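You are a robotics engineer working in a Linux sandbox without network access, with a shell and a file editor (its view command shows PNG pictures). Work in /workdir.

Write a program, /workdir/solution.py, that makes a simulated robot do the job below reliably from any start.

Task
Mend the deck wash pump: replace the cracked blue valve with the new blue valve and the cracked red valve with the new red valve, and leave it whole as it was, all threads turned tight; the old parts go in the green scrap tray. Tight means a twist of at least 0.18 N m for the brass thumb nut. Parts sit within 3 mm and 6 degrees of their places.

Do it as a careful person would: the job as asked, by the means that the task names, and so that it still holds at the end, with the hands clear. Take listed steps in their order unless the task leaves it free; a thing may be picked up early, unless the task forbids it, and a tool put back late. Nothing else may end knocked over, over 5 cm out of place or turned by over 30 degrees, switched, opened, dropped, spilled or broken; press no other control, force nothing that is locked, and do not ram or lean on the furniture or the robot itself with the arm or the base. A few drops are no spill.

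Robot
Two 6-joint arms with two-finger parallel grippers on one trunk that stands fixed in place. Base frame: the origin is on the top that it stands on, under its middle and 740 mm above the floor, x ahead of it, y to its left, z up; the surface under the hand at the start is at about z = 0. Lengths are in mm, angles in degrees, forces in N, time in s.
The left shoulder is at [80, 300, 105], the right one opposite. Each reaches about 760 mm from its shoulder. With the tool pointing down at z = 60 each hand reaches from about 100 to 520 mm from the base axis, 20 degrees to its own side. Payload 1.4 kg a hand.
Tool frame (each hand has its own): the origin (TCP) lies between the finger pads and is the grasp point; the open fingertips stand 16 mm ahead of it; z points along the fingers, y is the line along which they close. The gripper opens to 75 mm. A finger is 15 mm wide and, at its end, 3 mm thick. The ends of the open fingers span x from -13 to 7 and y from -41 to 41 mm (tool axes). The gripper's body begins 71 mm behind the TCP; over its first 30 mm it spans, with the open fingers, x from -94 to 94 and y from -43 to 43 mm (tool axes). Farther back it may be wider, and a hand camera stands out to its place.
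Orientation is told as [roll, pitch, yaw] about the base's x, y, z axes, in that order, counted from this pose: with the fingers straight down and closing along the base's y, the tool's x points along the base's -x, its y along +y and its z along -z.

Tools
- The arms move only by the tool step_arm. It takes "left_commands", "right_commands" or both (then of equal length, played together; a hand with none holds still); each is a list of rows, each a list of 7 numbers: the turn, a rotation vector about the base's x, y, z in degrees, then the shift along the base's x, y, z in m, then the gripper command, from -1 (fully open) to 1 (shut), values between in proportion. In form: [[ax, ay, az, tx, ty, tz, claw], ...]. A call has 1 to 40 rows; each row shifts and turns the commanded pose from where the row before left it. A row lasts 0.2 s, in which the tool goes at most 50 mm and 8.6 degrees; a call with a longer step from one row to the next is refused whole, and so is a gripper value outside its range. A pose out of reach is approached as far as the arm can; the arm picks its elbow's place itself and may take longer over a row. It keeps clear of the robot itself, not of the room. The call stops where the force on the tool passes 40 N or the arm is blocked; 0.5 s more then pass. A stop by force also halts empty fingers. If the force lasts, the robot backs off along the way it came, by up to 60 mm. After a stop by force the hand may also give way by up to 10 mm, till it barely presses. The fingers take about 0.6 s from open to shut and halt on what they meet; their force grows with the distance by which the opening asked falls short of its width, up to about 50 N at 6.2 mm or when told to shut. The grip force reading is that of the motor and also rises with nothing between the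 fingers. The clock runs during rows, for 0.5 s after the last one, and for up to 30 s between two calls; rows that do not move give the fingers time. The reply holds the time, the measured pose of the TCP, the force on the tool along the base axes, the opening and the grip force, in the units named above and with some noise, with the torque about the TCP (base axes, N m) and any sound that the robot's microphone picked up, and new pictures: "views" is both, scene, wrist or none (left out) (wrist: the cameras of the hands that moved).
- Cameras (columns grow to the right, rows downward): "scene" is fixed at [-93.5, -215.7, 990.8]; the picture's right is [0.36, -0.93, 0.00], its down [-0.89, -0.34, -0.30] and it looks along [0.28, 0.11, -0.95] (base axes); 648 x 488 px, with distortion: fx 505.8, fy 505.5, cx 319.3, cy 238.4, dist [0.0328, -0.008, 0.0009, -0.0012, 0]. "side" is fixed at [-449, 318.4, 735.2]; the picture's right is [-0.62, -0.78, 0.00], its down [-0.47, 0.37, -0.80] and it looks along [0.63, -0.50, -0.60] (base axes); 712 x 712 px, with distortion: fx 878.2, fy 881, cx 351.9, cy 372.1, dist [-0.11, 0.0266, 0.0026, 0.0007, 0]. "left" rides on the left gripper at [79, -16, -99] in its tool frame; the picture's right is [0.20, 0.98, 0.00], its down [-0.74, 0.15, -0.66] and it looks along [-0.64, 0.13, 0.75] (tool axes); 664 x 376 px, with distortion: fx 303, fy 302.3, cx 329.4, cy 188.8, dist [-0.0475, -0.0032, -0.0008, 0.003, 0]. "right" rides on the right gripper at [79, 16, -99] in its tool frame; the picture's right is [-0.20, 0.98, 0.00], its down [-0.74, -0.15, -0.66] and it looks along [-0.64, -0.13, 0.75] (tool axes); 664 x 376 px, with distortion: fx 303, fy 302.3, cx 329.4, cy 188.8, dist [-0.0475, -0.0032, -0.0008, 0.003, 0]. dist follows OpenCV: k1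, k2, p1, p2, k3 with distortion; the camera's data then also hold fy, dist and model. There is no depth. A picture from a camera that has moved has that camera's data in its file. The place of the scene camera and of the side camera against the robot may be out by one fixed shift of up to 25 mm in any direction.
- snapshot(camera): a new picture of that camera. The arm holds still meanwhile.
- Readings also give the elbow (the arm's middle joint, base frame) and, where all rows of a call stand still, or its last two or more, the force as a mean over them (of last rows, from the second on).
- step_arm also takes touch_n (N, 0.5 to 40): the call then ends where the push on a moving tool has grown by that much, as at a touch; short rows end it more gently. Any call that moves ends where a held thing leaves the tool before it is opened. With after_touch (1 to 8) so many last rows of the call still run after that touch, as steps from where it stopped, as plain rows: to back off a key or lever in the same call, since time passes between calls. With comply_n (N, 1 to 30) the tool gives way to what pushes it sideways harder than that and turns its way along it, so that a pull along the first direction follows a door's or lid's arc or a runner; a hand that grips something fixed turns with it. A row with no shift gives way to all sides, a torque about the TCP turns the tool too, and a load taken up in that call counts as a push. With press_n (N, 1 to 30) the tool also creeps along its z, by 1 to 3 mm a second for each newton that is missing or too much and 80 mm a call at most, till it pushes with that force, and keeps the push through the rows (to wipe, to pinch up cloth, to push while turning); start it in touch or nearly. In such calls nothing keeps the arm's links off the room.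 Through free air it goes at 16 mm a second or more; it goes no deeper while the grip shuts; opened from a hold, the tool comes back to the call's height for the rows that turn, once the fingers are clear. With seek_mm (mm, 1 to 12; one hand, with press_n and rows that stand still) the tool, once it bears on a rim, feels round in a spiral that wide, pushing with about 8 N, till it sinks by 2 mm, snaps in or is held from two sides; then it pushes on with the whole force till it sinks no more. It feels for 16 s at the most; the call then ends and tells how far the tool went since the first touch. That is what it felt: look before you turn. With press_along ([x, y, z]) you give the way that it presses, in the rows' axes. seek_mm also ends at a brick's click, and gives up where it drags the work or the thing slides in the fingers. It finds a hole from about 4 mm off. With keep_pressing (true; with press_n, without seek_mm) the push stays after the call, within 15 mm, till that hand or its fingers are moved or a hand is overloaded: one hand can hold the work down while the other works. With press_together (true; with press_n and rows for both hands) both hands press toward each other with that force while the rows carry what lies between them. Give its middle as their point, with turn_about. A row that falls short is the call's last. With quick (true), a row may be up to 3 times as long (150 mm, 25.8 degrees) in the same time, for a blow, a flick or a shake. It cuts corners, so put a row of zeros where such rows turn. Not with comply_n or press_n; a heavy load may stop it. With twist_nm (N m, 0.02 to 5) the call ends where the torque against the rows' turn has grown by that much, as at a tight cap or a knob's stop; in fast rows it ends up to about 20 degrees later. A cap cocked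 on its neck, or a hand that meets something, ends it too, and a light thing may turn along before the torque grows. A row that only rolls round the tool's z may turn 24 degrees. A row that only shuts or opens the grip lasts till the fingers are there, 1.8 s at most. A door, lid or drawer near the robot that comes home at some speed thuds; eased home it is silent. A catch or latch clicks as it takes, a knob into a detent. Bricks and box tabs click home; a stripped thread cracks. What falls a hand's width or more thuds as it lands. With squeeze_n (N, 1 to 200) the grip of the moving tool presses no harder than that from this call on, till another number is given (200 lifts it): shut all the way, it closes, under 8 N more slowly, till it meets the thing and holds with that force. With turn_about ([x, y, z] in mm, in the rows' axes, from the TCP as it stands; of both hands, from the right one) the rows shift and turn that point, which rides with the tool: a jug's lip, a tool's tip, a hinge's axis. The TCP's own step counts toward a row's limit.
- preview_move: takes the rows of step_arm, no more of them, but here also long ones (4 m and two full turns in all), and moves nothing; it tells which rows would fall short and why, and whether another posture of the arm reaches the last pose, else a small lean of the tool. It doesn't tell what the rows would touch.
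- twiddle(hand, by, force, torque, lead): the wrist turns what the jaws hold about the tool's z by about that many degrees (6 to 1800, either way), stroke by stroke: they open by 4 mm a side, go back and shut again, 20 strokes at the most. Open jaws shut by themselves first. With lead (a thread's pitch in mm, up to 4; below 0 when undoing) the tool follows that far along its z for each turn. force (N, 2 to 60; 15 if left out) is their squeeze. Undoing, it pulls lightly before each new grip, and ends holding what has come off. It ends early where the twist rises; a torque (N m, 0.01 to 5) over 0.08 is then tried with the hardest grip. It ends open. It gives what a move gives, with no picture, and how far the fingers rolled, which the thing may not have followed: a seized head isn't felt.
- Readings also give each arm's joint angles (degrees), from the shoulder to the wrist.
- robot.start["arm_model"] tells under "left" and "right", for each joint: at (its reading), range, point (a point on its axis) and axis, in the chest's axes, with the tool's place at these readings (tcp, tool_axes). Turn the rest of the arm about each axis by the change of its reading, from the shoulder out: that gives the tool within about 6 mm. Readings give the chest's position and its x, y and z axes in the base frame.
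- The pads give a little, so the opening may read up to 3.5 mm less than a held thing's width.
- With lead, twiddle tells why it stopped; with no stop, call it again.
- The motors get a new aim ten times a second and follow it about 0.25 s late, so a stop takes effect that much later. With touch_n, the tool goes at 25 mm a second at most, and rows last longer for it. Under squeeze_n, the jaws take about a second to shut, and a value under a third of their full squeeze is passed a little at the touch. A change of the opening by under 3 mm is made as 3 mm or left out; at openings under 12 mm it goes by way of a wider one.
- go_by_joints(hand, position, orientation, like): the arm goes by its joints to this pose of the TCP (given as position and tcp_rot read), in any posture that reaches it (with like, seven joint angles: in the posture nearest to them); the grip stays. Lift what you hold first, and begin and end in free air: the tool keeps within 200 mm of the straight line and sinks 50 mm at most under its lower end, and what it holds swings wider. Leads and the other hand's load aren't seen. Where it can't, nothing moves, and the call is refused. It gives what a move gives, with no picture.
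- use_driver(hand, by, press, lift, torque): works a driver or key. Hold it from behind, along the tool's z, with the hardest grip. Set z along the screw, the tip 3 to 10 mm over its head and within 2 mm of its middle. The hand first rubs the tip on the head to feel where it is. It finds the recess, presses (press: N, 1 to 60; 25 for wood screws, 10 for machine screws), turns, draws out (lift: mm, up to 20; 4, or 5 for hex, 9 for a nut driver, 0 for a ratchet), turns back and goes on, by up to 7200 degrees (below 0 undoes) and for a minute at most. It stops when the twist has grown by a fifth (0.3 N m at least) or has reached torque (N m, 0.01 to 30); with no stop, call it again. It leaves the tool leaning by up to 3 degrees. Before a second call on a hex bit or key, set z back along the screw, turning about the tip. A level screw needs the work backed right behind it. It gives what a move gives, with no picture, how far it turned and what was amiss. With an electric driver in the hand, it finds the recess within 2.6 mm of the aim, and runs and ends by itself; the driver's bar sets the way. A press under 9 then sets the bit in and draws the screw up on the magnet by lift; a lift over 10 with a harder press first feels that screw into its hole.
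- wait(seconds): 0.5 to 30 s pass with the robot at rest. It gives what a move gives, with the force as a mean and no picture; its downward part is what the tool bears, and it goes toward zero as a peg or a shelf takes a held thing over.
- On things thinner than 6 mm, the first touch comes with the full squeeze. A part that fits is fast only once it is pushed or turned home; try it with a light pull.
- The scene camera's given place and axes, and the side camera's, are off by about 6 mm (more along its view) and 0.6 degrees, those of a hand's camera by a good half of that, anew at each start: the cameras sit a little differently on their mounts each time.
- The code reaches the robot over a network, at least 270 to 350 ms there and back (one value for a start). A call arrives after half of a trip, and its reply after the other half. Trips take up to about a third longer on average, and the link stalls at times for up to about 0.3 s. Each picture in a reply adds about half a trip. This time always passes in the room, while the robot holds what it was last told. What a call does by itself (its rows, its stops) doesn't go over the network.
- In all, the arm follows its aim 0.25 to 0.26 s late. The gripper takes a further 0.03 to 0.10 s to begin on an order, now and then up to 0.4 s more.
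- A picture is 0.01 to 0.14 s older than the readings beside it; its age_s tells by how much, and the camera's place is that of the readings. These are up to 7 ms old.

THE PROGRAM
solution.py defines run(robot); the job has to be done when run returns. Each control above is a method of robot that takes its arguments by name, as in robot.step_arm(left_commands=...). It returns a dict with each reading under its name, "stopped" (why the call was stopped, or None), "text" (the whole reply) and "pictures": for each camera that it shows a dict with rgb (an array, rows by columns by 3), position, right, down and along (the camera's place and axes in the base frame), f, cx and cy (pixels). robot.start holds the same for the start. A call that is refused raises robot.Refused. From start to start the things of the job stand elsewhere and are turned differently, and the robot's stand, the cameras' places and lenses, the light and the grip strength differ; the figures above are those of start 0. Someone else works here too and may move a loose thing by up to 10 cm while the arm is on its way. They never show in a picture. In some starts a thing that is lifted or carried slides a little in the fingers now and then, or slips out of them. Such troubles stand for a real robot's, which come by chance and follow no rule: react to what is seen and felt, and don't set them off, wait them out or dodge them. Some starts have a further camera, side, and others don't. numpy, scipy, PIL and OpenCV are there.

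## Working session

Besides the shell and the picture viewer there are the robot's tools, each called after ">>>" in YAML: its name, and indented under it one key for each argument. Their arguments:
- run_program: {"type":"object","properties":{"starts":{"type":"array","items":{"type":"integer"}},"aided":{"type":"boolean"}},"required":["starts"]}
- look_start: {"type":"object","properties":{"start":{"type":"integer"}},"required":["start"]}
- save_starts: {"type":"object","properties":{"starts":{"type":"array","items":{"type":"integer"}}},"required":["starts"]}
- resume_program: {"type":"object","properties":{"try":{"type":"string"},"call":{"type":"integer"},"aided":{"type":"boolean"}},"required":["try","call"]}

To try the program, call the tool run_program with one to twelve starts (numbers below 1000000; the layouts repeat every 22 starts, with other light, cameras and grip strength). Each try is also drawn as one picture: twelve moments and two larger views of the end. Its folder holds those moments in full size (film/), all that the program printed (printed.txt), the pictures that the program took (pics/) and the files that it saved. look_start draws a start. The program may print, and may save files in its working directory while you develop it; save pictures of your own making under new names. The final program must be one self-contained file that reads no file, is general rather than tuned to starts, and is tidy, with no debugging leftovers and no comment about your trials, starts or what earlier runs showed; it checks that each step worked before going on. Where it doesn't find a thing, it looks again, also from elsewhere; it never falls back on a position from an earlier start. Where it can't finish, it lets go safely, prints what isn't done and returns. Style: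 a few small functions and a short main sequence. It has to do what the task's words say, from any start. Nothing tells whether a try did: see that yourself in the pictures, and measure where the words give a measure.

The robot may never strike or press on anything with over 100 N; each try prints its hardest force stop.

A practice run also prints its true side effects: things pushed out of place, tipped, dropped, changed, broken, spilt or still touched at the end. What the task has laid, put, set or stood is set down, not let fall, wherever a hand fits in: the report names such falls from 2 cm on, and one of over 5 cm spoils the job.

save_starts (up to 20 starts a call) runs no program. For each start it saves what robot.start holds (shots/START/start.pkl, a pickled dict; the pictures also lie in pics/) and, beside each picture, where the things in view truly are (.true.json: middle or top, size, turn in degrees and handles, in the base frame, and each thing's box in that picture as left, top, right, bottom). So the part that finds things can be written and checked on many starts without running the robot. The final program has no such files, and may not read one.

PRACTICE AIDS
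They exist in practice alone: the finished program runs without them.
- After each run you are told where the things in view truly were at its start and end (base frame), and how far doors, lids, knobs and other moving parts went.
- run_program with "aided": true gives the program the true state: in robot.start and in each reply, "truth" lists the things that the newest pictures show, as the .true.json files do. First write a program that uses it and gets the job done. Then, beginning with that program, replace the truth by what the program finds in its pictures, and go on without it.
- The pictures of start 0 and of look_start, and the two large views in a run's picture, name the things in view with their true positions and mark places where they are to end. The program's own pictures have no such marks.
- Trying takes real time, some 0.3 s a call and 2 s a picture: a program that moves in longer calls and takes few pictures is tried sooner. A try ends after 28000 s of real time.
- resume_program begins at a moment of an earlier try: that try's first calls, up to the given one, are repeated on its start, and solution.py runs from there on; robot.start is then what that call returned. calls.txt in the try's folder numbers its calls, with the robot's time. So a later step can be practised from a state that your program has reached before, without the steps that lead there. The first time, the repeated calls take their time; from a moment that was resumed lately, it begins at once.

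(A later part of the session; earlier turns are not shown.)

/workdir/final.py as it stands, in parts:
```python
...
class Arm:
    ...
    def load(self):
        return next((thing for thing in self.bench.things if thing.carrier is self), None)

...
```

>>> run_program:
  starts: [191,192,193,194,195,196,197,198,199,200,201,202]

```text
start 191: the program ran to its end; ended at 1120 s after 505 calls; force stops 0; side effects: none; picture: runs/048_start191/film.png
truly, at the start (base frame, mm): deck wash pump middle [153.0, -18.0, 65.0], turned -88.0 degrees; new blue valve middle [117.0, -250.0, 13.0], turned -93.0 degrees; new red valve middle [27.0, -167.0, 13.0], turned -63.0 degrees; black pump head middle [155.0, -18.0, 120.0], turned -88.0 degrees; brass thumb nut middle [154.0, 40.0, 130.0], turned -88.0 degrees; brass thumb nut middle [157.0, -76.0, 130.0], turned -88.0 degrees; green scrap tray top [221.0, -180.0, 4.0], turned 124.0 degrees; green scrap tray middle [221.0, -180.0, 13.0], turned -56.0 degrees; brown plug middle [342.0, -523.0, 7.0], turned 0.0 degrees; purple plug middle [256.0, -523.0, 7.0], turned 0.0 degrees; orange plug middle [299.0, -547.0, 7.0], turned 0.0 degrees; pump leaflet middle [494.0, -12.0, 133.0], turned -107.0 degrees; grey plug middle [213.0, -547.0, 7.0], turned 0.0 degrees
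truly, at the end (base frame, mm): deck wash pump middle [153.0, -18.0, 65.0], turned -90.0 degrees; new red valve middle [155.0, -41.0, 102.0], turned 101.0 degrees; black pump head middle [155.0, -17.0, 120.0], turned -90.0 degrees; brass thumb nut middle [156.0, 40.0, 130.0], turned 41.0 degrees; brass thumb nut middle [155.0, -76.0, 130.0], turned 67.0 degrees; cracked blue valve middle [213.0, -158.0, 17.0], turned -135.0 degrees; cracked red valve middle [236.0, -198.0, 17.0], turned -150.0 degrees; green scrap tray top [221.0, -180.0, 4.0], turned 124.0 degrees; green scrap tray middle [221.0, -180.0, 13.0], turned -56.0 degrees; purple plug middle [256.0, -523.0, 7.0], turned 0.0 degrees; grey plug middle [213.0, -547.0, 7.0], turned 0.0 degrees; brown plug middle [342.0, -523.0, 7.0], turned 0.0 degrees; orange plug middle [299.0, -547.0, 7.0], turned 0.0 degrees; pump leaflet middle [494.0, -12.0, 133.0], turned -107.0 degrees
The pump is mended and the cracked valves are in the scrap tray.

start 192: the program ran to its end; ended at 1092 s after 517 calls; force stops 0; side effects: none; picture: runs/048_start192/film.png
truly, at the start (base frame, mm): deck wash pump middle [173.0, -3.0, 65.0], turned -71.0 degrees; new blue valve middle [-22.0, -182.0, 13.0], turned -124.0 degrees; new red valve middle [68.0, -149.0, 13.0], turned -94.0 degrees; black pump head middle [175.0, -3.0, 120.0], turned -71.0 degrees; brass thumb nut middle [157.0, 52.0, 130.0], turned -71.0 degrees; brass thumb nut middle [194.0, -58.0, 130.0], turned -71.0 degrees; green scrap tray top [206.0, -212.0, 4.0], turned 96.0 degrees; pump leaflet middle [482.0, -110.0, 133.0], turned -87.0 degrees; green scrap tray middle [206.0, -212.0, 13.0], turned -84.0 degrees; brown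 plug middle [342.0, -523.0, 7.0], turned 0.0 degrees; purple plug middle [256.0, -523.0, 7.0], turned 0.0 degrees; orange plug middle [299.0, -547.0, 7.0], turned 0.0 degrees; grey plug middle [213.0, -547.0, 7.0], turned 0.0 degrees
truly, at the end (base frame, mm): deck wash pump middle [174.0, -2.0, 65.0], turned -72.0 degrees; new blue valve middle [169.0, 20.0, 102.0], turned -77.0 degrees; new red valve middle [183.0, -23.0, 102.0], turned -16.0 degrees; black pump head middle [175.0, -1.0, 120.0], turned -73.0 degrees; brass thumb nut middle [158.0, 54.0, 130.0], turned 45.0 degrees; brass thumb nut middle [193.0, -57.0, 130.0], turned 82.0 degrees; cracked blue valve middle [205.0, -183.0, 17.0], turned -89.0 degrees; cracked red valve middle [210.0, -231.0, 17.0], turned -90.0 degrees; green scrap tray top [206.0, -212.0, 4.0], turned 96.0 degrees; green scrap tray middle [206.0, -212.0, 13.0], turned -84.0 degrees; purple plug middle [256.0, -523.0, 7.0], turned 0.0 degrees; grey plug middle [213.0, -547.0, 7.0], turned 0.0 degrees; brown plug middle [342.0, -523.0, 7.0], turned 0.0 degrees; orange plug middle [299.0, -547.0, 7.0], turned 0.0 degrees; pump leaflet middle [482.0, -110.0, 133.0], turned -87.0 degrees
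The pump is mended and the cracked valves are in the scrap tray.

start 193: the program ran to its end; ended at 1465 s after 668 calls; force stops 0; side effects: none; picture: runs/048_start193/film.png
truly, at the start (base frame, mm): deck wash pump middle [140.0, -38.0, 65.0], turned -107.0 degrees; new blue valve middle [-70.0, -85.0, 13.0], turned -118.0 degrees; new red valve middle [30.0, -135.0, 13.0], turned -92.0 degrees; black pump head middle [142.0, -38.0, 120.0], turned -107.0 degrees; brass thumb nut middle [159.0, 17.0, 130.0], turned -107.0 degrees; brass thumb nut middle [126.0, -94.0, 130.0], turned -107.0 degrees; green scrap tray top [204.0, -217.0, 4.0], turned 84.0 degrees; green scrap tray middle [204.0, -217.0, 13.0], turned -96.0 degrees; pump leaflet middle [447.0, 47.0, 133.0], turned -111.0 degrees
truly, at the end (base frame, mm): deck wash pump middle [139.0, -37.0, 65.0], turned -109.0 degrees; new blue valve middle [149.0, -16.0, 102.0], turned 12.0 degrees; new red valve middle [134.0, -60.0, 102.0], turned -171.0 degrees; black pump head middle [141.0, -38.0, 120.0], turned -109.0 degrees; brass thumb nut middle [161.0, 17.0, 130.0], turned -132.0 degrees; brass thumb nut middle [123.0, -93.0, 130.0], turned -25.0 degrees; cracked blue valve middle [212.0, -194.0, 17.0], turned 179.0 degrees; cracked red valve middle [203.0, -234.0, 17.0], turned -90.0 degrees; green scrap tray top [204.0, -217.0, 4.0], turned 84.0 degrees; green scrap tray middle [204.0, -217.0, 13.0], turned -96.0 degrees; purple plug middle [206.0, -523.0, 7.0], turned 0.0 degrees; brown plug middle [292.0, -523.0, 7.0], turned 0.0 degrees; orange plug middle [249.0, -547.0, 7.0], turned 0.0 degrees; grey plug middle [163.0, -547.0, 7.0], turned 0.0 degrees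; pump leaflet middle [447.0, 47.0, 133.0], turned -111.0 degrees
The pump is mended and the cracked valves are in the scrap tray.

start 194: the program ran to its end; ended at 1091 s after 501 calls; force stops 0; side effects: none; picture: runs/048_start194/film.png
truly, at the start (base frame, mm): deck wash pump middle [140.0, -11.0, 65.0], turned -70.0 degrees; new blue valve middle [-18.0, -84.0, 13.0], turned -119.0 degrees; new red valve middle [59.0, -154.0, 13.0], turned -59.0 degrees; black pump head middle [142.0, -10.0, 120.0], turned -70.0 degrees; brass thumb nut middle [123.0, 44.0, 130.0], turned -70.0 degrees; brass thumb nut middle [162.0, -65.0, 130.0], turned -70.0 degrees; green scrap tray top [215.0, -205.0, 4.0], turned 107.0 degrees; green scrap tray middle [215.0, -205.0, 13.0], turned -73.0 degrees; brown plug middle [342.0, -523.0, 7.0], turned 0.0 degrees; pump leaflet middle [442.0, -11.0, 133.0], turned -81.0 degrees; purple plug middle [256.0, -523.0, 7.0], turned 0.0 degrees; orange plug middle [299.0, -547.0, 7.0], turned 0.0 degrees; grey plug middle [213.0, -547.0, 7.0], turned 0.0 degrees
truly, at the end (base frame, mm): deck wash pump middle [140.0, -11.0, 65.0], turned -71.0 degrees; new blue valve middle [135.0, 11.0, 102.0], turned 162.0 degrees; new red valve middle [150.0, -32.0, 102.0], turned 46.0 degrees; black pump head middle [142.0, -9.0, 120.0], turned -71.0 degrees; brass thumb nut middle [123.0, 45.0, 130.0], turned 62.0 degrees; brass thumb nut middle [161.0, -65.0, 130.0], turned 98.0 degrees; cracked blue valve middle [207.0, -183.0, 17.0], turned -75.0 degrees; cracked red valve middle [220.0, -224.0, 17.0], turned -74.0 degrees; green scrap tray top [215.0, -205.0, 4.0], turned 107.0 degrees; green scrap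 tray middle [215.0, -205.0, 13.0], turned -73.0 degrees; purple plug middle [256.0, -523.0, 7.0], turned 0.0 degrees; grey plug middle [213.0, -547.0, 7.0], turned 0.0 degrees; brown plug middle [342.0, -523.0, 7.0], turned 0.0 degrees; orange plug middle [299.0, -547.0, 7.0], turned 0.0 degrees; pump leaflet middle [442.0, -11.0, 133.0], turned -81.0 degrees
The pump is mended and the cracked valves are in the scrap tray.

start 195: the program ran to its end; ended at 1240 s after 600 calls; force stops 0; side effects: none; picture: runs/048_start195/film.png
truly, at the start (base frame, mm): deck wash pump middle [151.0, -48.0, 65.0], turned -73.0 degrees; new blue valve middle [-61.0, -136.0, 13.0], turned -109.0 degrees; new red valve middle [46.0, -176.0, 13.0], turned -67.0 degrees; black pump head middle [154.0, -47.0, 120.0], turned -73.0 degrees; brass thumb nut middle [137.0, 8.0, 130.0], turned -73.0 degrees; brass thumb nut middle [171.0, -103.0, 130.0], turned -73.0 degrees; green scrap tray top [181.0, -258.0, 4.0], turned 74.0 degrees; green scrap tray middle [181.0, -258.0, 13.0], turned -106.0 degrees; brown plug middle [292.0, -523.0, 7.0], turned 0.0 degrees; pump leaflet middle [408.0, 0.0, 133.0], turned -93.0 degrees; orange plug middle [249.0, -547.0, 7.0], turned 0.0 degrees; purple plug middle [206.0, -523.0, 7.0], turned 0.0 degrees; grey plug middle [163.0, -547.0, 7.0], turned 0.0 degrees
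truly, at the end (base frame, mm): deck wash pump middle [152.0, -49.0, 65.0], turned -73.0 degrees; new blue valve middle [147.0, -27.0, 102.0], turned -135.0 degrees; new red valve middle [160.0, -71.0, 102.0], turned 123.0 degrees; black pump head middle [154.0, -48.0, 120.0], turned -73.0 degrees; brass thumb nut middle [137.0, 7.0, 130.0], turned 57.0 degrees; brass thumb nut middle [171.0, -104.0, 130.0], turned 87.0 degrees; cracked blue valve middle [188.0, -232.0, 17.0], turned -90.0 degrees; cracked red valve middle [176.0, -278.0, 17.0], turned -104.0 degrees; green scrap tray top [181.0, -258.0, 4.0], turned 74.0 degrees; green scrap tray middle [181.0, -258.0, 13.0], turned -106.0 degrees; purple plug middle [206.0, -523.0, 7.0], turned 0.0 degrees; brown plug middle [292.0, -523.0, 7.0], turned 0.0 degrees; orange plug middle [249.0, -547.0, 7.0], turned 0.0 degrees; grey plug middle [163.0, -547.0, 7.0], turned 0.0 degrees; pump leaflet middle [408.0, 0.0, 133.0], turned -93.0 degrees
The pump is mended and the cracked valves are in the scrap tray.

start 196: the program ran to its end; ended at 1050 s after 514 calls; force stops 0; side effects: none; picture: runs/048_start196/film.png
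truly, at the start (base frame, mm): deck wash pump middle [142.0, -27.0, 65.0], turned -106.0 degrees; new blue valve middle [-46.0, -161.0, 13.0], turned -120.0 degrees; new red valve middle [98.0, -152.0, 13.0], turned -95.0 degrees; black pump head middle [145.0, -28.0, 120.0], turned -106.0 degrees; brass thumb nut middle [161.0, 28.0, 130.0], turned -106.0 degrees; brass thumb nut middle [129.0, -84.0, 130.0], turned -106.0 degrees; green scrap tray top [195.0, -213.0, 4.0], turned 93.0 degrees; green scrap tray middle [195.0, -213.0, 13.0], turned -87.0 degrees; brown plug middle [292.0, -523.0, 7.0], turned 0.0 degrees; pump leaflet middle [422.0, 7.0, 133.0], turned -83.0 degrees; orange plug middle [249.0, -547.0, 7.0], turned 0.0 degrees; purple plug middle [206.0, -523.0, 7.0], turned 0.0 degrees; grey plug middle [163.0, -547.0, 7.0], turned 0.0 degrees
truly, at the end (base frame, mm): deck wash pump middle [142.0, -27.0, 65.0], turned -109.0 degrees; new red valve middle [137.0, -50.0, 102.0], turned -175.0 degrees; black pump head middle [144.0, -27.0, 120.0], turned -109.0 degrees; brass thumb nut middle [163.0, 28.0, 130.0], turned 30.0 degrees; brass thumb nut middle [126.0, -82.0, 130.0], turned 40.0 degrees; cracked blue valve middle [202.0, -192.0, 17.0], turned -180.0 degrees; cracked red valve middle [197.0, -230.0, 17.0], turned -89.0 degrees; green scrap tray top [195.0, -213.0, 4.0], turned 93.0 degrees; green scrap tray middle [195.0, -213.0, 13.0], turned -87.0 degrees; purple plug middle [206.0, -523.0, 7.0], turned 0.0 degrees; brown plug middle [292.0, -523.0, 7.0], turned 0.0 degrees; orange plug middle [249.0, -547.0, 7.0], turned 0.0 degrees; grey plug middle [163.0, -547.0, 7.0], turned 0.0 degrees; pump leaflet middle [422.0, 7.0,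 133.0], turned -83.0 degrees
The pump is mended and the cracked valves are in the scrap tray.

start 197: the program ran to its end; ended at 1136 s after 521 calls; force stops 0; side effects: none; picture: runs/048_start197/film.png
truly, at the start (base frame, mm): deck wash pump middle [150.0, -24.0, 65.0], turned -98.0 degrees; new blue valve middle [13.0, -188.0, 13.0], turned -76.0 degrees; new red valve middle [120.0, -224.0, 13.0], turned -57.0 degrees; black pump head middle [152.0, -24.0, 120.0], turned -98.0 degrees; brass thumb nut middle [161.0, 33.0, 130.0], turned -98.0 degrees; brass thumb nut middle [144.0, -82.0, 130.0], turned -98.0 degrees; green scrap tray top [209.0, -256.0, 4.0], turned 79.0 degrees; green scrap tray middle [209.0, -256.0, 13.0], turned -101.0 degrees; pump leaflet middle [456.0, 35.0, 133.0], turned -100.0 degrees; brown plug middle [292.0, -523.0, 7.0], turned 0.0 degrees; orange plug middle [249.0, -547.0, 7.0], turned 0.0 degrees; purple plug middle [206.0, -523.0, 7.0], turned 0.0 degrees; grey plug middle [163.0, -547.0, 7.0], turned 0.0 degrees
truly, at the end (base frame, mm): deck wash pump middle [151.0, -23.0, 65.0], turned -99.0 degrees; new blue valve middle [156.0, -1.0, 102.0], turned 97.0 degrees; new red valve middle [149.0, -46.0, 102.0], turned 25.0 degrees; black pump head middle [153.0, -24.0, 120.0], turned -99.0 degrees; brass thumb nut middle [162.0, 34.0, 130.0], turned 45.0 degrees; brass thumb nut middle [145.0, -81.0, 130.0], turned 129.0 degrees; cracked blue valve middle [218.0, -228.0, 17.0], turned -104.0 degrees; cracked red valve middle [207.0, -274.0, 17.0], turned -105.0 degrees; green scrap tray top [209.0, -256.0, 4.0], turned 79.0 degrees; green scrap tray middle [209.0, -256.0, 13.0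], turned -101.0 degrees; purple plug middle [206.0, -523.0, 7.0], turned 0.0 degrees; brown plug middle [292.0, -523.0, 7.0], turned 0.0 degrees; orange plug middle [249.0, -547.0, 7.0], turned 0.0 degrees; grey plug middle [163.0, -547.0, 7.0], turned 0.0 degrees; pump leaflet middle [456.0, 35.0, 133.0], turned -100.0 degrees
The pump is mended and the cracked valves are in the scrap tray.

start 198: the program ran to its end; ended at 1338 s after 649 calls; force stops 0; side effects: none; picture: runs/048_start198/film.png
truly, at the start (base frame, mm): deck wash pump middle [199.0, -50.0, 65.0], turned -107.0 degrees; new blue valve middle [1.0, -126.0, 13.0], turned -89.0 degrees; new red valve middle [63.0, -74.0, 13.0], turned -58.0 degrees; black pump head middle [201.0, -50.0, 120.0], turned -107.0 degrees; brass thumb nut middle [218.0, 5.0, 130.0], turned -107.0 degrees; brass thumb nut middle [184.0, -106.0, 130.0], turned -107.0 degrees; green scrap tray top [241.0, -246.0, 4.0], turned 109.0 degrees; green scrap tray middle [241.0, -246.0, 13.0], turned -71.0 degrees; pump leaflet middle [467.0, -85.0, 133.0], turned -75.0 degrees; brown plug middle [342.0, -523.0, 7.0], turned 0.0 degrees; purple plug middle [256.0, -523.0, 7.0], turned 0.0 degrees; orange plug middle [299.0, -547.0, 7.0], turned 0.0 degrees; grey plug middle [213.0, -547.0, 7.0], turned 0.0 degrees
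truly, at the end (base frame, mm): deck wash pump middle [199.0, -50.0, 65.0], turned -106.0 degrees; new blue valve middle [208.0, -29.0, 102.0], turned -166.0 degrees; new red valve middle [195.0, -73.0, 102.0], turned -44.0 degrees; black pump head middle [201.0, -51.0, 120.0], turned -107.0 degrees; brass thumb nut middle [218.0, 5.0, 130.0], turned 51.0 degrees; brass thumb nut middle [185.0, -107.0, 130.0], turned 166.0 degrees; cracked blue valve middle [236.0, -221.0, 17.0], turned -119.0 degrees; cracked red valve middle [251.0, -270.0, 17.0], turned -165.0 degrees; green scrap tray top [241.0, -247.0, 4.0], turned 109.0 degrees; green scrap tray middle [241.0, -247.0, 13.0], turned -71.0 degrees; purple plug middle [256.0, -523.0, 7.0], turned 0.0 degrees; grey plug middle [213.0, -547.0, 7.0], turned 0.0 degrees; brown plug middle [342.0, -523.0, 7.0], turned 0.0 degrees; orange plug middle [299.0, -547.0, 7.0], turned 0.0 degrees; pump leaflet middle [468.0, -85.0, 133.0], turned -75.0 degrees
The pump is mended and the cracked valves are in the scrap tray.

start 199: the program ran to its end; ended at 1076 s after 501 calls; force stops 0; side effects: none; picture: runs/048_start199/film.png
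truly, at the start (base frame, mm): deck wash pump middle [164.0, -21.0, 65.0], turned -89.0 degrees; new blue valve middle [55.0, -108.0, 13.0], turned -88.0 degrees; new red valve middle [166.0, -163.0, 13.0], turned -82.0 degrees; black pump head middle [166.0, -21.0, 120.0], turned -89.0 degrees; brass thumb nut middle [165.0, 37.0, 130.0], turned -89.0 degrees; brass thumb nut middle [168.0, -79.0, 130.0], turned -89.0 degrees; green scrap tray top [203.0, -257.0, 4.0], turned 86.0 degrees; green scrap tray middle [203.0, -257.0, 13.0], turned -94.0 degrees; brown plug middle [342.0, -523.0, 7.0], turned 0.0 degrees; purple plug middle [256.0, -523.0, 7.0], turned 0.0 degrees; orange plug middle [299.0, -547.0, 7.0], turned 0.0 degrees; pump leaflet middle [497.0, -9.0, 133.0], turned -94.0 degrees; grey plug middle [213.0, -547.0, 7.0], turned 0.0 degrees
truly, at the end (base frame, mm): deck wash pump middle [164.0, -21.0, 65.0], turned -90.0 degrees; black pump head middle [167.0, -20.0, 120.0], turned -90.0 degrees; brass thumb nut middle [167.0, 37.0, 130.0], turned 40.0 degrees; brass thumb nut middle [167.0, -79.0, 130.0], turned 51.0 degrees; cracked blue valve middle [205.0, -231.0, 17.0], turned -105.0 degrees; cracked red valve middle [203.0, -275.0, 17.0], turned -89.0 degrees; green scrap tray top [203.0, -257.0, 4.0], turned 86.0 degrees; green scrap tray middle [203.0, -257.0, 13.0], turned -94.0 degrees; purple plug middle [256.0, -523.0, 7.0], turned 0.0 degrees; grey plug middle [213.0, -547.0, 7.0], turned 0.0 degrees; brown plug middle [342.0, -523.0, 7.0], turned 0.0 degrees; orange plug middle [299.0, -547.0, 7.0], turned 0.0 degrees; pump leaflet middle [497.0, -9.0, 133.0], turned -94.0 degrees
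The pump is mended and the cracked valves are in the scrap tray.

start 200: the program ran to its end; ended at 1036 s after 481 calls; force stops 0; side effects: none; picture: runs/048_start200/film.png
truly, at the start (base frame, mm): deck wash pump middle [165.0, -8.0, 65.0], turned -108.0 degrees; new blue valve middle [6.0, -152.0, 13.0], turned -59.0 degrees; new red valve middle [94.0, -155.0, 13.0], turned -72.0 degrees; black pump head middle [168.0, -9.0, 120.0], turned -108.0 degrees; brass thumb nut middle [185.0, 46.0, 130.0], turned -108.0 degrees; brass thumb nut middle [150.0, -64.0, 130.0], turned -108.0 degrees; green scrap tray top [181.0, -183.0, 4.0], turned 90.0 degrees; green scrap tray middle [181.0, -183.0, 13.0], turned -90.0 degrees; pump leaflet middle [402.0, -96.0, 133.0], turned -78.0 degrees; brown plug middle [292.0, -523.0, 7.0], turned 0.0 degrees; purple plug middle [206.0, -523.0, 7.0], turned 0.0 degrees; orange plug middle [249.0, -547.0, 7.0], turned 0.0 degrees; grey plug middle [163.0, -547.0, 7.0], turned 0.0 degrees
truly, at the end (base frame, mm): deck wash pump middle [165.0, -8.0, 65.0], turned -108.0 degrees; new blue valve middle [174.0, 12.0, 102.0], turned -168.0 degrees; new red valve middle [160.0, -31.0, 102.0], turned -165.0 degrees; black pump head middle [167.0, -9.0, 120.0], turned -108.0 degrees; brass thumb nut middle [185.0, 46.0, 130.0], turned 35.0 degrees; brass thumb nut middle [149.0, -64.0, 130.0], turned 46.0 degrees; cracked blue valve middle [186.0, -162.0, 17.0], turned 180.0 degrees; cracked red valve middle [183.0, -200.0, 17.0], turned -90.0 degrees; green scrap tray top [181.0, -183.0, 4.0], turned 90.0 degrees; green scrap tray middle [181.0, -183.0, 13.0], turned -90.0 degrees; pump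 leaflet middle [402.0, -96.0, 133.0], turned -78.0 degrees; purple plug middle [206.0, -523.0, 7.0], turned 0.0 degrees; brown plug middle [292.0, -523.0, 7.0], turned 0.0 degrees; orange plug middle [249.0, -547.0, 7.0], turned 0.0 degrees; grey plug middle [163.0, -547.0, 7.0], turned 0.0 degrees
The pump is mended and the cracked valves are in the scrap tray.

start 201: the program ran to its end; ended at 1103 s after 527 calls; force stops 0; side effects: none; picture: runs/048_start201/film.png
truly, at the start (base frame, mm): deck wash pump middle [145.0, -24.0, 65.0], turned -103.0 degrees; new blue valve middle [30.0, -169.0, 13.0], turned -84.0 degrees; new red valve middle [125.0, -158.0, 13.0], turned -57.0 degrees; black pump head middle [148.0, -24.0, 120.0], turned -103.0 degrees; brass thumb nut middle [160.0, 32.0, 130.0], turned -103.0 degrees; brass thumb nut middle [135.0, -81.0, 130.0], turned -103.0 degrees; green scrap tray top [233.0, -264.0, 4.0], turned 107.0 degrees; green scrap tray middle [233.0, -264.0, 13.0], turned -73.0 degrees; pump leaflet middle [475.0, -155.0, 133.0], turned -86.0 degrees; brown plug middle [342.0, -523.0, 7.0], turned 0.0 degrees; purple plug middle [256.0, -523.0, 7.0], turned 0.0 degrees; orange plug middle [299.0, -547.0, 7.0], turned 0.0 degrees; grey plug middle [213.0, -547.0, 7.0], turned 0.0 degrees
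truly, at the end (base frame, mm): deck wash pump middle [146.0, -23.0, 65.0], turned -104.0 degrees; new blue valve middle [154.0, -2.0, 102.0], turned 80.0 degrees; new red valve middle [143.0, -46.0, 102.0], turned 11.0 degrees; black pump head middle [148.0, -23.0, 120.0], turned -104.0 degrees; brass thumb nut middle [162.0, 32.0, 130.0], turned 79.0 degrees; brass thumb nut middle [135.0, -80.0, 130.0], turned 39.0 degrees; cracked blue valve middle [227.0, -240.0, 17.0], turned -104.0 degrees; cracked red valve middle [236.0, -287.0, 17.0], turned 105.0 degrees; green scrap tray top [233.0, -264.0, 4.0], turned 107.0 degrees; green scrap tray middle [233.0, -264.0, 13.0], turned -73.0 degrees; purple plug middle [256.0, -523.0, 7.0], turned 0.0 degrees; pump leaflet middle [475.0, -155.0, 133.0], turned -86.0 degrees; grey plug middle [213.0, -547.0, 7.0], turned 0.0 degrees; brown plug middle [342.0, -523.0, 7.0], turned 0.0 degrees; orange plug middle [299.0, -547.0, 7.0], turned 0.0 degrees
The pump is mended and the cracked valves are in the scrap tray.

start 202: the program ran to its end; ended at 1673 s after 836 calls; force stops 0; side effects: none; picture: runs/048_start202/film.png
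truly, at the start (base frame, mm): deck wash pump middle [168.0, -39.0, 65.0], turned -84.0 degrees; new blue valve middle [176.0, -230.0, 13.0], turned -76.0 degrees; new red valve middle [127.0, -169.0, 13.0], turned -83.0 degrees; black pump head middle [170.0, -39.0, 120.0], turned -84.0 degrees; brass thumb nut middle [165.0, 19.0, 130.0], turned -84.0 degrees; brass thumb nut middle [176.0, -96.0, 130.0], turned -84.0 degrees; green scrap tray top [296.0, -231.0, 4.0], turned 86.0 degrees; green scrap tray middle [296.0, -231.0, 13.0], turned -94.0 degrees; brown plug middle [342.0, -523.0, 7.0], turned 0.0 degrees; purple plug middle [256.0, -523.0, 7.0], turned 0.0 degrees; orange plug middle [299.0, -547.0, 7.0], turned 0.0 degrees; pump leaflet middle [501.0, -89.0, 133.0], turned -99.0 degrees; grey plug middle [213.0, -547.0, 7.0], turned 0.0 degrees
truly, at the end (base frame, mm): deck wash pump middle [168.0, -39.0, 65.0], turned -86.0 degrees; new red valve middle [172.0, -62.0, 102.0], turned 88.0 degrees; black pump head middle [170.0, -38.0, 120.0], turned -86.0 degrees; brass thumb nut middle [166.0, 19.0, 130.0], turned 43.0 degrees; brass thumb nut middle [174.0, -97.0, 130.0], turned 72.0 degrees; cracked blue valve middle [302.0, -210.0, 17.0], turned -179.0 degrees; cracked red valve middle [307.0, -265.0, 17.0], turned -149.0 degrees; green scrap tray top [296.0, -231.0, 4.0], turned 86.0 degrees; green scrap tray middle [296.0, -231.0, 13.0], turned -94.0 degrees; purple plug middle [256.0, -523.0, 7.0], turned 0.0 degrees; grey plug middle [213.0, -547.0, 7.0], turned 0.0 degrees; brown plug middle [342.0, -523.0, 7.0], turned 0.0 degrees; orange plug middle [299.0, -547.0, 7.0], turned 0.0 degrees; pump leaflet middle [501.0, -89.0, 133.0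], turned -99.0 degrees
The pump is mended and the cracked valves are in the scrap tray.
```

```bash
cd /workdir; python - <<'E'
import cv2,numpy as np,glob
def tile(f,t,w=400,h=227):
    im=cv2.resize(cv2.imread(f),(w,h)); cv2.putText(im,t,(5,18),0,0.55,(0,255,255),2); return im
ims=[]
for s in (191,196,199,202):
    fs=sorted(glob.glob(f'/workdir/runs/048_start{s}/pics/*.png'),key=lambda f:int(f.split('/')[-1].split('_')[0])); side=['left' in f.split('/')[-1] for f in fs]
    runs=[i for i in range(1,len(fs)) if side[i] and not side[i-1]]
    i=runs[-1]; print(s,[fs[k].split('/')[-1] for k in runs],len(fs))
    ims.append(tile(fs[i-1],f'{s} '+fs[i-1].split('/')[-1],664,376))
cv2.imwrite('/tmp/red.png',np.vstack([np.hstack(ims[i:i+2]) for i in range(0,4,2)]))
for s in (193,195,198,202):
    fs=sorted(glob.glob(f'/workdir/runs/048_start{s}/pics/*.png'),key=lambda f:int(f.split('/')[-1].split('_')[0]))[12:]
    ims=[tile(f,f.split('/')[-1][:-4],200,113) for f in fs]
    while len(ims)%10: ims.append(ims[0]*0)
    cv2.imwrite(f'/tmp/all{s}.png',np.vstack([np.hstack(ims[i:i+10]) for i in range(0,len(ims),10)])); print(s,len(fs))
E
grep -c wait runs/048_*/calls.txt
```

```text
191 ['000_left.png', '023_left.png', '124_left.png', '367_left.png'] 92
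196 ['000_left.png', '023_left.png', '129_left.png', '366_left.png'] 95
199 ['000_left.png', '023_left.png', '130_left.png', '367_left.png'] 94
202 ['000_left.png', '023_left.png', '130_left.png', '719_left.png'] 168
193 110
195 93
198 104
202 156
runs/048_start191/calls.txt:0
runs/048_start192/calls.txt:0
runs/048_start193/calls.txt:1
runs/048_start194/calls.txt:0
runs/048_start195/calls.txt:4
runs/048_start196/calls.txt:0
runs/048_start197/calls.txt:0
runs/048_start198/calls.txt:2
runs/048_start199/calls.txt:0
runs/048_start200/calls.txt:0
runs/048_start201/calls.txt:1
runs/048_start202/calls.txt:3
```

View /tmp/red.png

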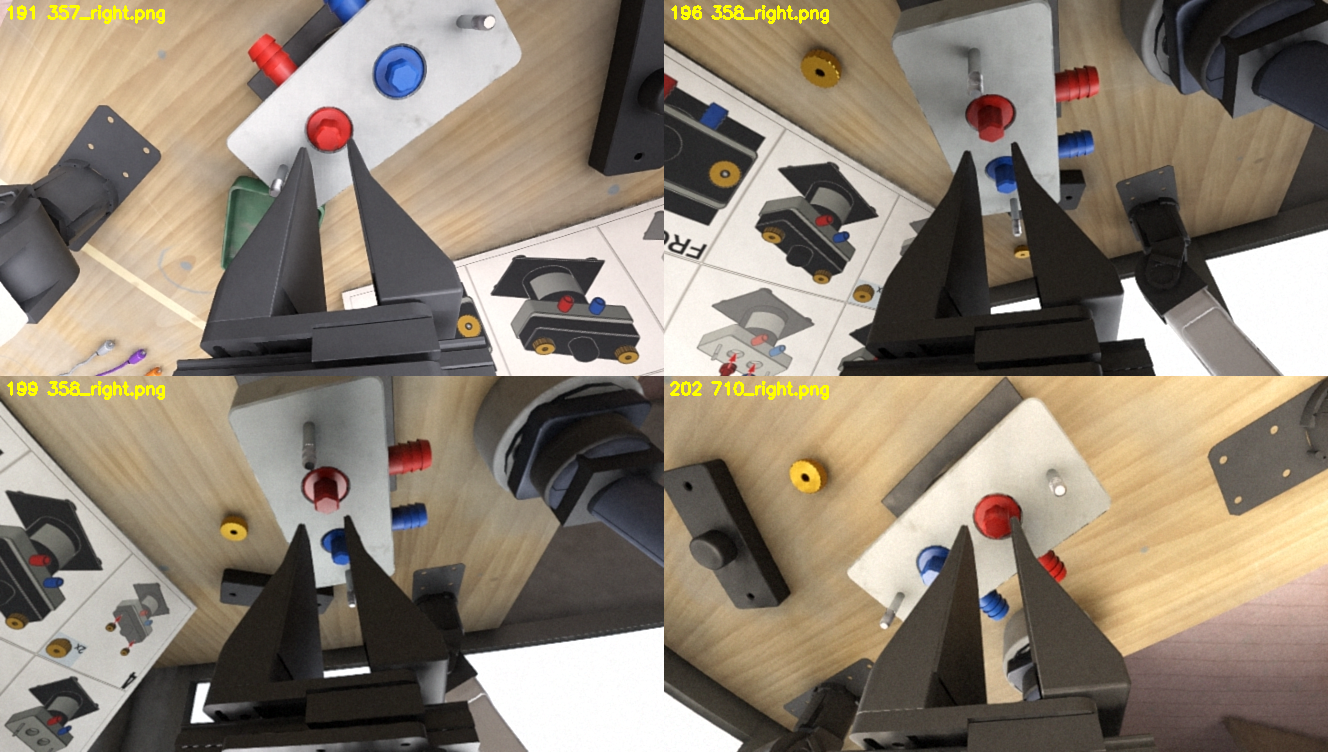

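View /tmp/all202.png

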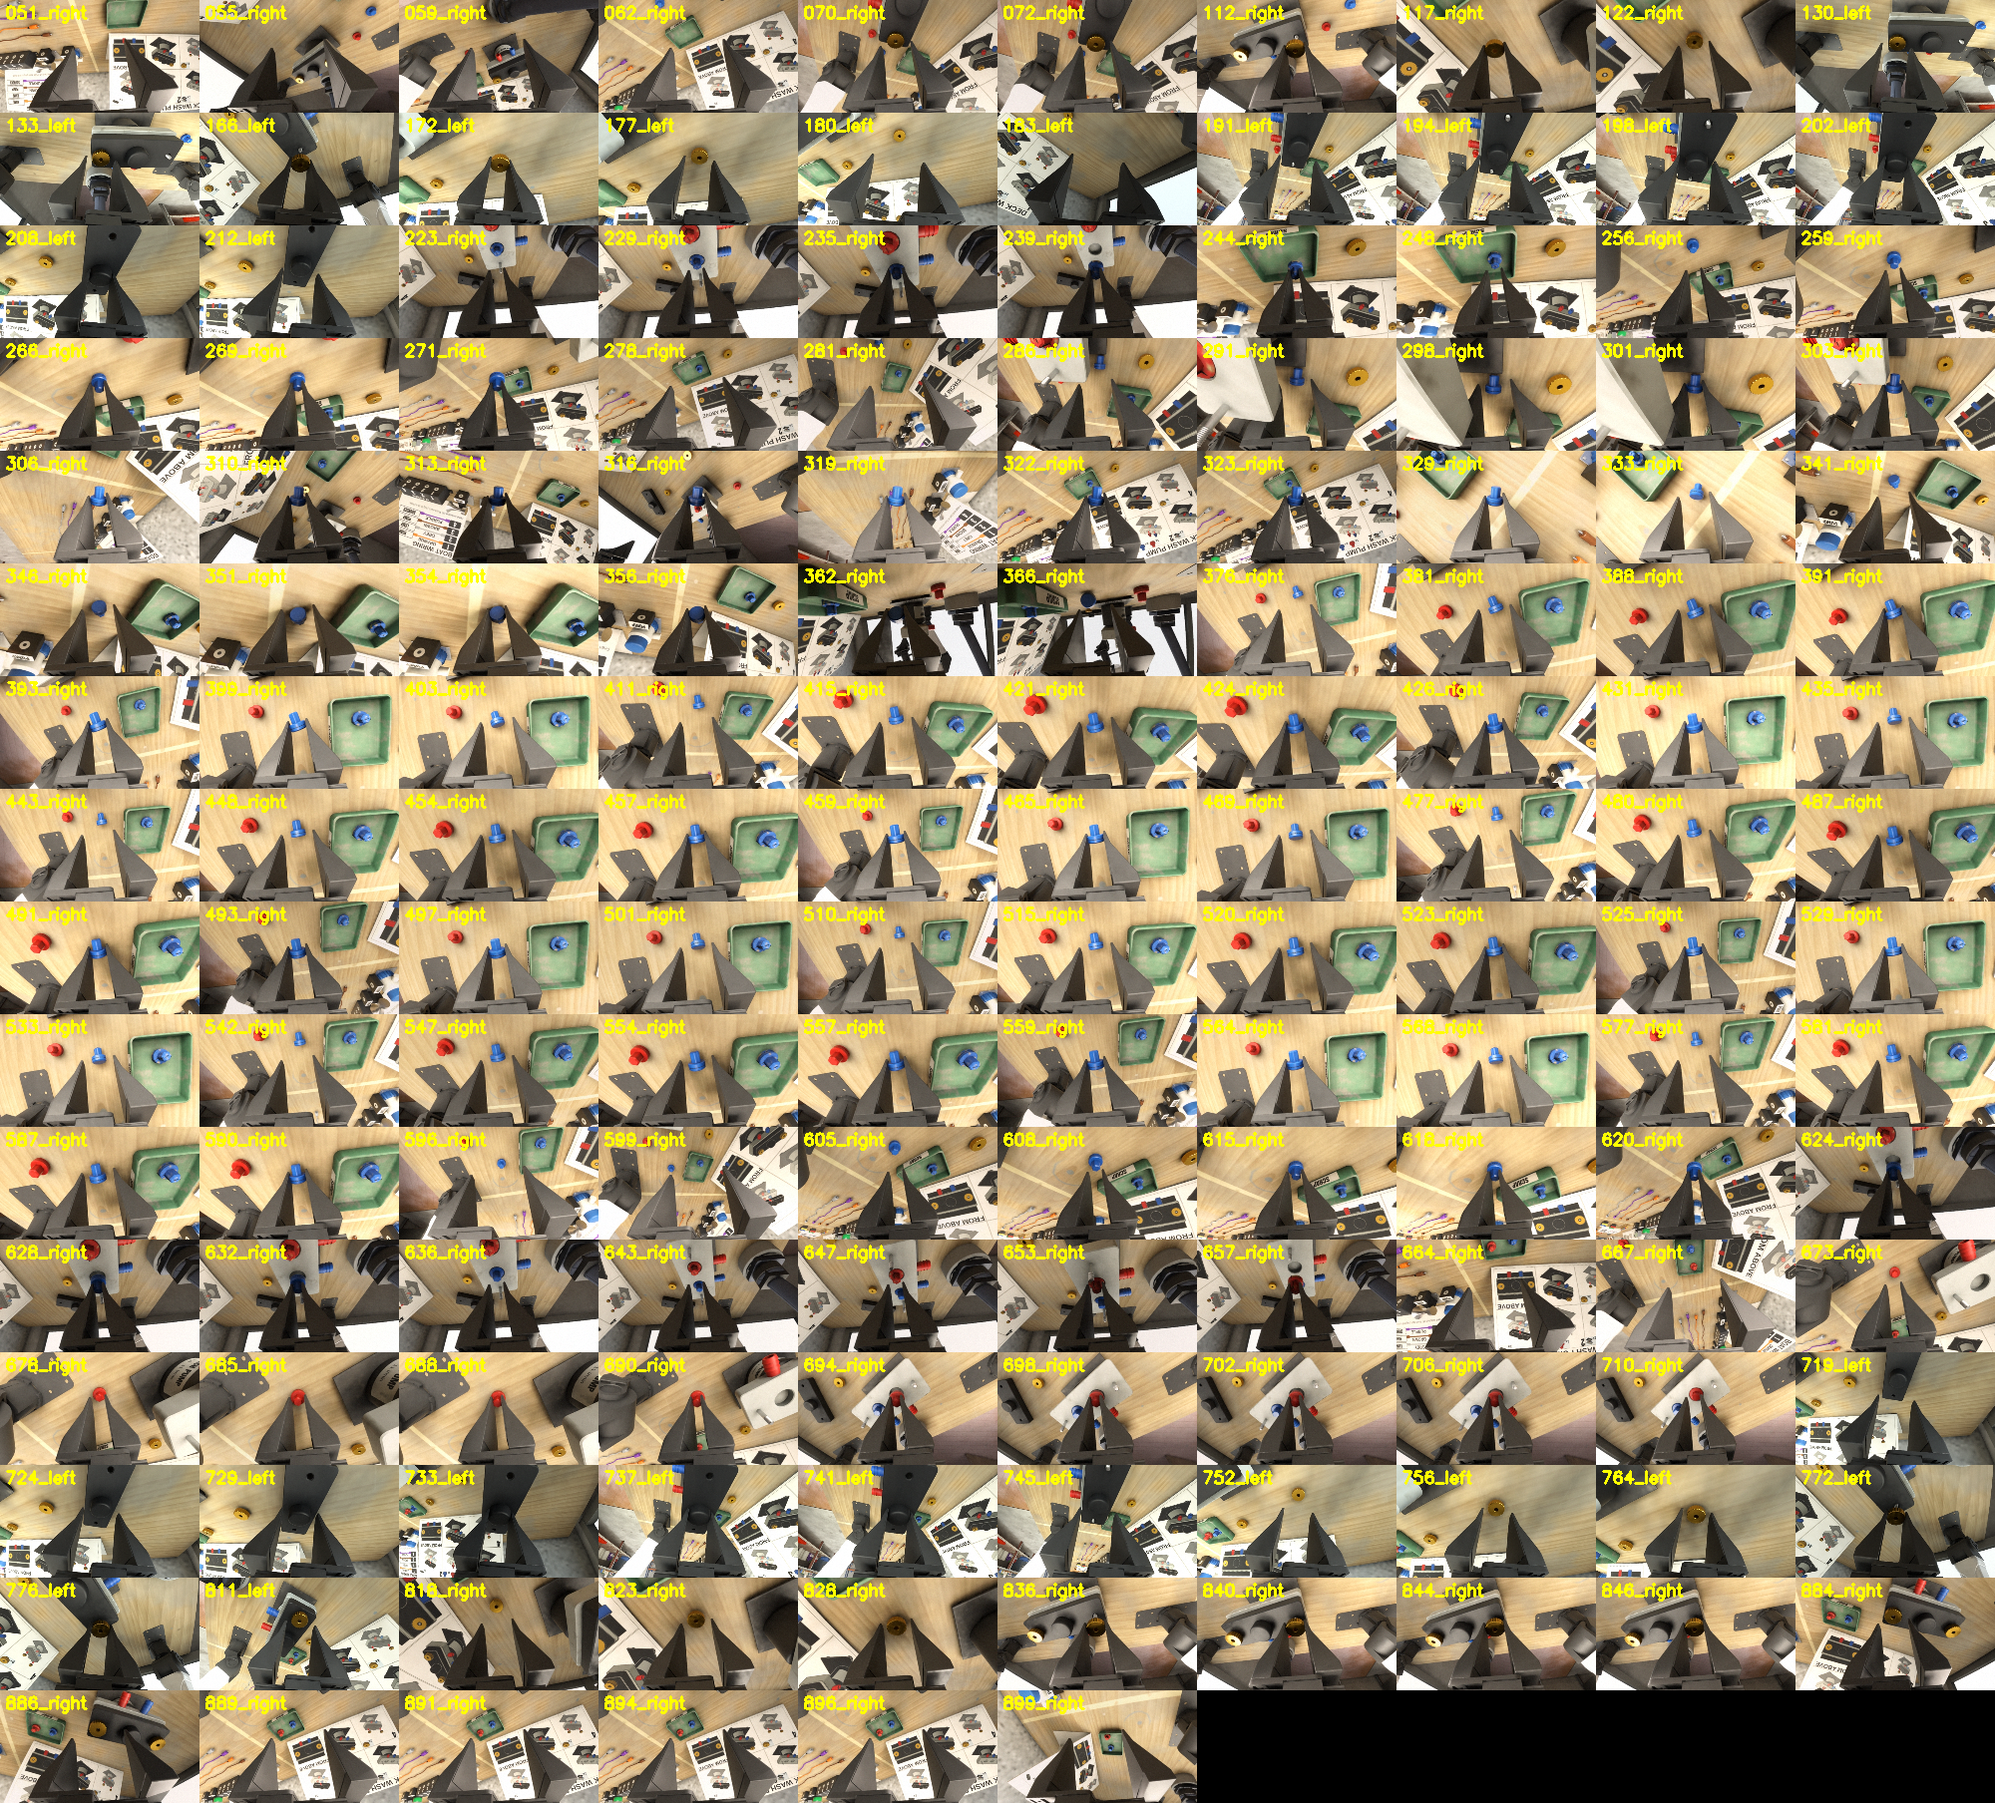

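```bash
cd /workdir; python - <<'E'
import cv2,numpy as np,glob,json
def tile(f,t,w=400,h=227):
    im=cv2.resize(cv2.imread(f),(w,h)); cv2.putText(im,t,(5,18),0,0.55,(0,255,255),2); return im
num=lambda f:int(f.split('/')[-1].split('_')[0])
rows=[]
for s in (193,195,198,201,202):
    fs=sorted(glob.glob(f'runs/048_start{s}/pics/*.png'),key=num)[4:]
    calls=[l.split() for l in open(f'runs/048_start{s}/calls.txt') if l[0].isdigit()]
    snaps=[int(c[0]) for c in calls if c[3]=='snapshot']; assert len(snaps)==len(fs),(len(snaps),len(fs))
    for w in [int(c[0]) for c in calls if c[3]=='wait']:
        k=np.searchsorted(snaps,w); print(s,'wait at',w,calls[w-1][1],'s between',fs[k-1].split('/')[-1],fs[k].split('/')[-1])
        rows.append(np.hstack([tile(f,f'{s} w{w} '+f.split('/')[-1][:-4],300,170) for f in fs[k-1:k+5]]))
cv2.imwrite('/tmp/waits.png',np.vstack(rows))
for f in sorted(glob.glob('runs/048_start202/pics/*.png'),key=num):
    if 295<num(f)<600: d=json.load(open(f[:-4]+'.json')); print(num(f),np.round(d['position']),np.round(d['along'],2),end='; ')
E
```

```text
193 wait at 143 354.5 s between 175_left.png 182_left.png
195 wait at 92 202.9 s between 080_right.png 122_right.png
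195 wait at 109 233.2 s between 133_right.png 145_right.png
195 wait at 332 705.8 s between 374_right.png 389_right.png
195 wait at 392 825.5 s between 438_left.png 447_left.png
198 wait at 90 205.5 s between 113_right.png 121_right.png
198 wait at 176 386.3 s between 209_right.png 218_right.png
201 wait at 145 341.9 s between 178_left.png 185_left.png
202 wait at 232 498.8 s between 271_right.png 278_right.png
202 wait at 535 1096.6 s between 590_right.png 596_right.png
202 wait at 601 1212.8 s between 657_right.png 664_right.png
298 [238. -47. 122.] [-0.14 -0.66 -0.74]; 301 [237. -47. 122.] [-0.14 -0.67 -0.73]; 303 [236. -45. 192.] [-0.14 -0.67 -0.73]; 306 [ 200. -218.  293.] [ 0.36 -0.65 -0.67]; 310 [ 347. -280.  298.] [-0.16  0.66 -0.73]; 313 [ 105. -422.  283.] [ 0.79  0.02 -0.62]; 316 [ 271. -240.  302.] [-0.34  0.61 -0.72]; 319 [ 222. -271.  287.] [ 0.12 -0.74 -0.66]; 322 [ 113. -148.  291.] [ 0.7  -0.26 -0.66]; 323 [ 113. -148.  291.] [ 0.7  -0.26 -0.66]; 329 [ 313. -378.  182.] [-0.11  0.14 -0.98]; 333 [ 314. -379.  174.] [-0.09  0.16 -0.98]; 341 [ 231. -367.  195.] [ 0.62  0.18 -0.76]; 346 [ 234. -368.  139.] [ 0.62  0.18 -0.77]; 351 [ 232. -367.  120.] [ 0.62  0.18 -0.76]; 354 [ 233. -367.  122.] [ 0.62  0.18 -0.76]; 356 [ 233. -367.  225.] [ 0.62  0.18 -0.76]; 362 [ 181. -339.   48.] [0.17 0.99 0.04]; 366 [ 184. -335.   41.] [0.17 0.98 0.06]; 376 [ 243. -146.  224.] [-0.24 -0.41 -0.88]; 381 [ 247. -141.  153.] [-0.25 -0.41 -0.88]; 388 [ 244. -141.  137.] [-0.24 -0.41 -0.88]; 391 [ 246. -141.  136.] [-0.25 -0.41 -0.88]; 393 [ 245. -143.  236.] [-0.25 -0.41 -0.88]; 399 [ 229. -203.  178.] [-0.18 -0.08 -0.98]; 403 [ 229. -204.  176.] [-0.17 -0.07 -0.98]; 411 [ 208. -123.  193.] [-0.06 -0.63 -0.77]; 415 [ 212. -124.  141.] [-0.07 -0.63 -0.77]; 421 [ 210. -123.  122.]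 [-0.06 -0.63 -0.77]; 424 [ 211. -121.  123.] [-0.07 -0.63 -0.77]; 426 [ 210. -121.  194.] [-0.07 -0.63 -0.77]; 431 [ 229. -196.  180.] [-0.18 -0.12 -0.98]; 435 [ 227. -194.  175.] [-0.17 -0.11 -0.98]; 443 [ 224. -143.  224.] [-0.19 -0.44 -0.88]; 448 [ 228. -144.  154.] [-0.19 -0.44 -0.88]; 454 [ 227. -144.  138.] [-0.18 -0.43 -0.88]; 457 [ 228. -142.  138.] [-0.19 -0.43 -0.88]; 459 [ 226. -144.  240.] [-0.19 -0.43 -0.88]; 465 [ 228. -202.  180.] [-0.18 -0.09 -0.98]; 469 [ 230. -202.  175.] [-0.17 -0.07 -0.98]; 477 [ 226. -128.  194.] [-0.21 -0.61 -0.76]; 480 [ 231. -126.  139.] [-0.21 -0.61 -0.76]; 487 [ 228. -125.  122.] [-0.21 -0.61 -0.77]; 491 [ 230. -125.  121.] [-0.21 -0.61 -0.76]; 493 [ 229. -126.  223.] [-0.21 -0.61 -0.76]; 497 [ 229. -193.  180.] [-0.18 -0.13 -0.97]; 501 [ 227. -196.  176.] [-0.17 -0.11 -0.98]; 510 [ 224. -144.  224.] [-0.18 -0.44 -0.88]; 515 [ 226. -145.  156.] [-0.18 -0.44 -0.88]; 520 [ 226. -144.  138.] [-0.18 -0.44 -0.88]; 523 [ 227. -144.  138.] [-0.18 -0.44 -0.88]; 525 [ 224. -145.  239.] [-0.18 -0.44 -0.88]; 529 [ 229. -200.  179.] [-0.17 -0.09 -0.98]; 533 [ 230. -203.  176.] [-0.18 -0.08 -0.98]; 542 [ 225. -127.  195.] [-0.2  -0.61 -0.77]; 547 [ 228. -126.  140.] [-0.2  -0.61 -0.76]; 554 [ 228. -125.  121.] [-0.2  -0.61 -0.76]; 557 [ 227. -124.  122.] [-0.2  -0.61 -0.77]; 559 [ 226. -124.  223.] [-0.19 -0.61 -0.77]; 564 [ 229. -197.  180.] [-0.17 -0.12 -0.98]; 568 [ 229. -197.  174.] [-0.17 -0.11 -0.98]; 577 [ 227. -126.  194.] [-0.21 -0.61 -0.76]; 581 [ 231. -126.  139.] [-0.2  -0.61 -0.76]; 587 [ 229. -125.  121.] [-0.19 -0.61 -0.77]; 590 [ 229. -123.  120.] [-0.21 -0.62 -0.76]; 596 [ 228. -126.  237.] [-0.21 -0.61 -0.76]; 599 [186. -87. 311.] [ 0.29 -0.55 -0.78]; 
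```

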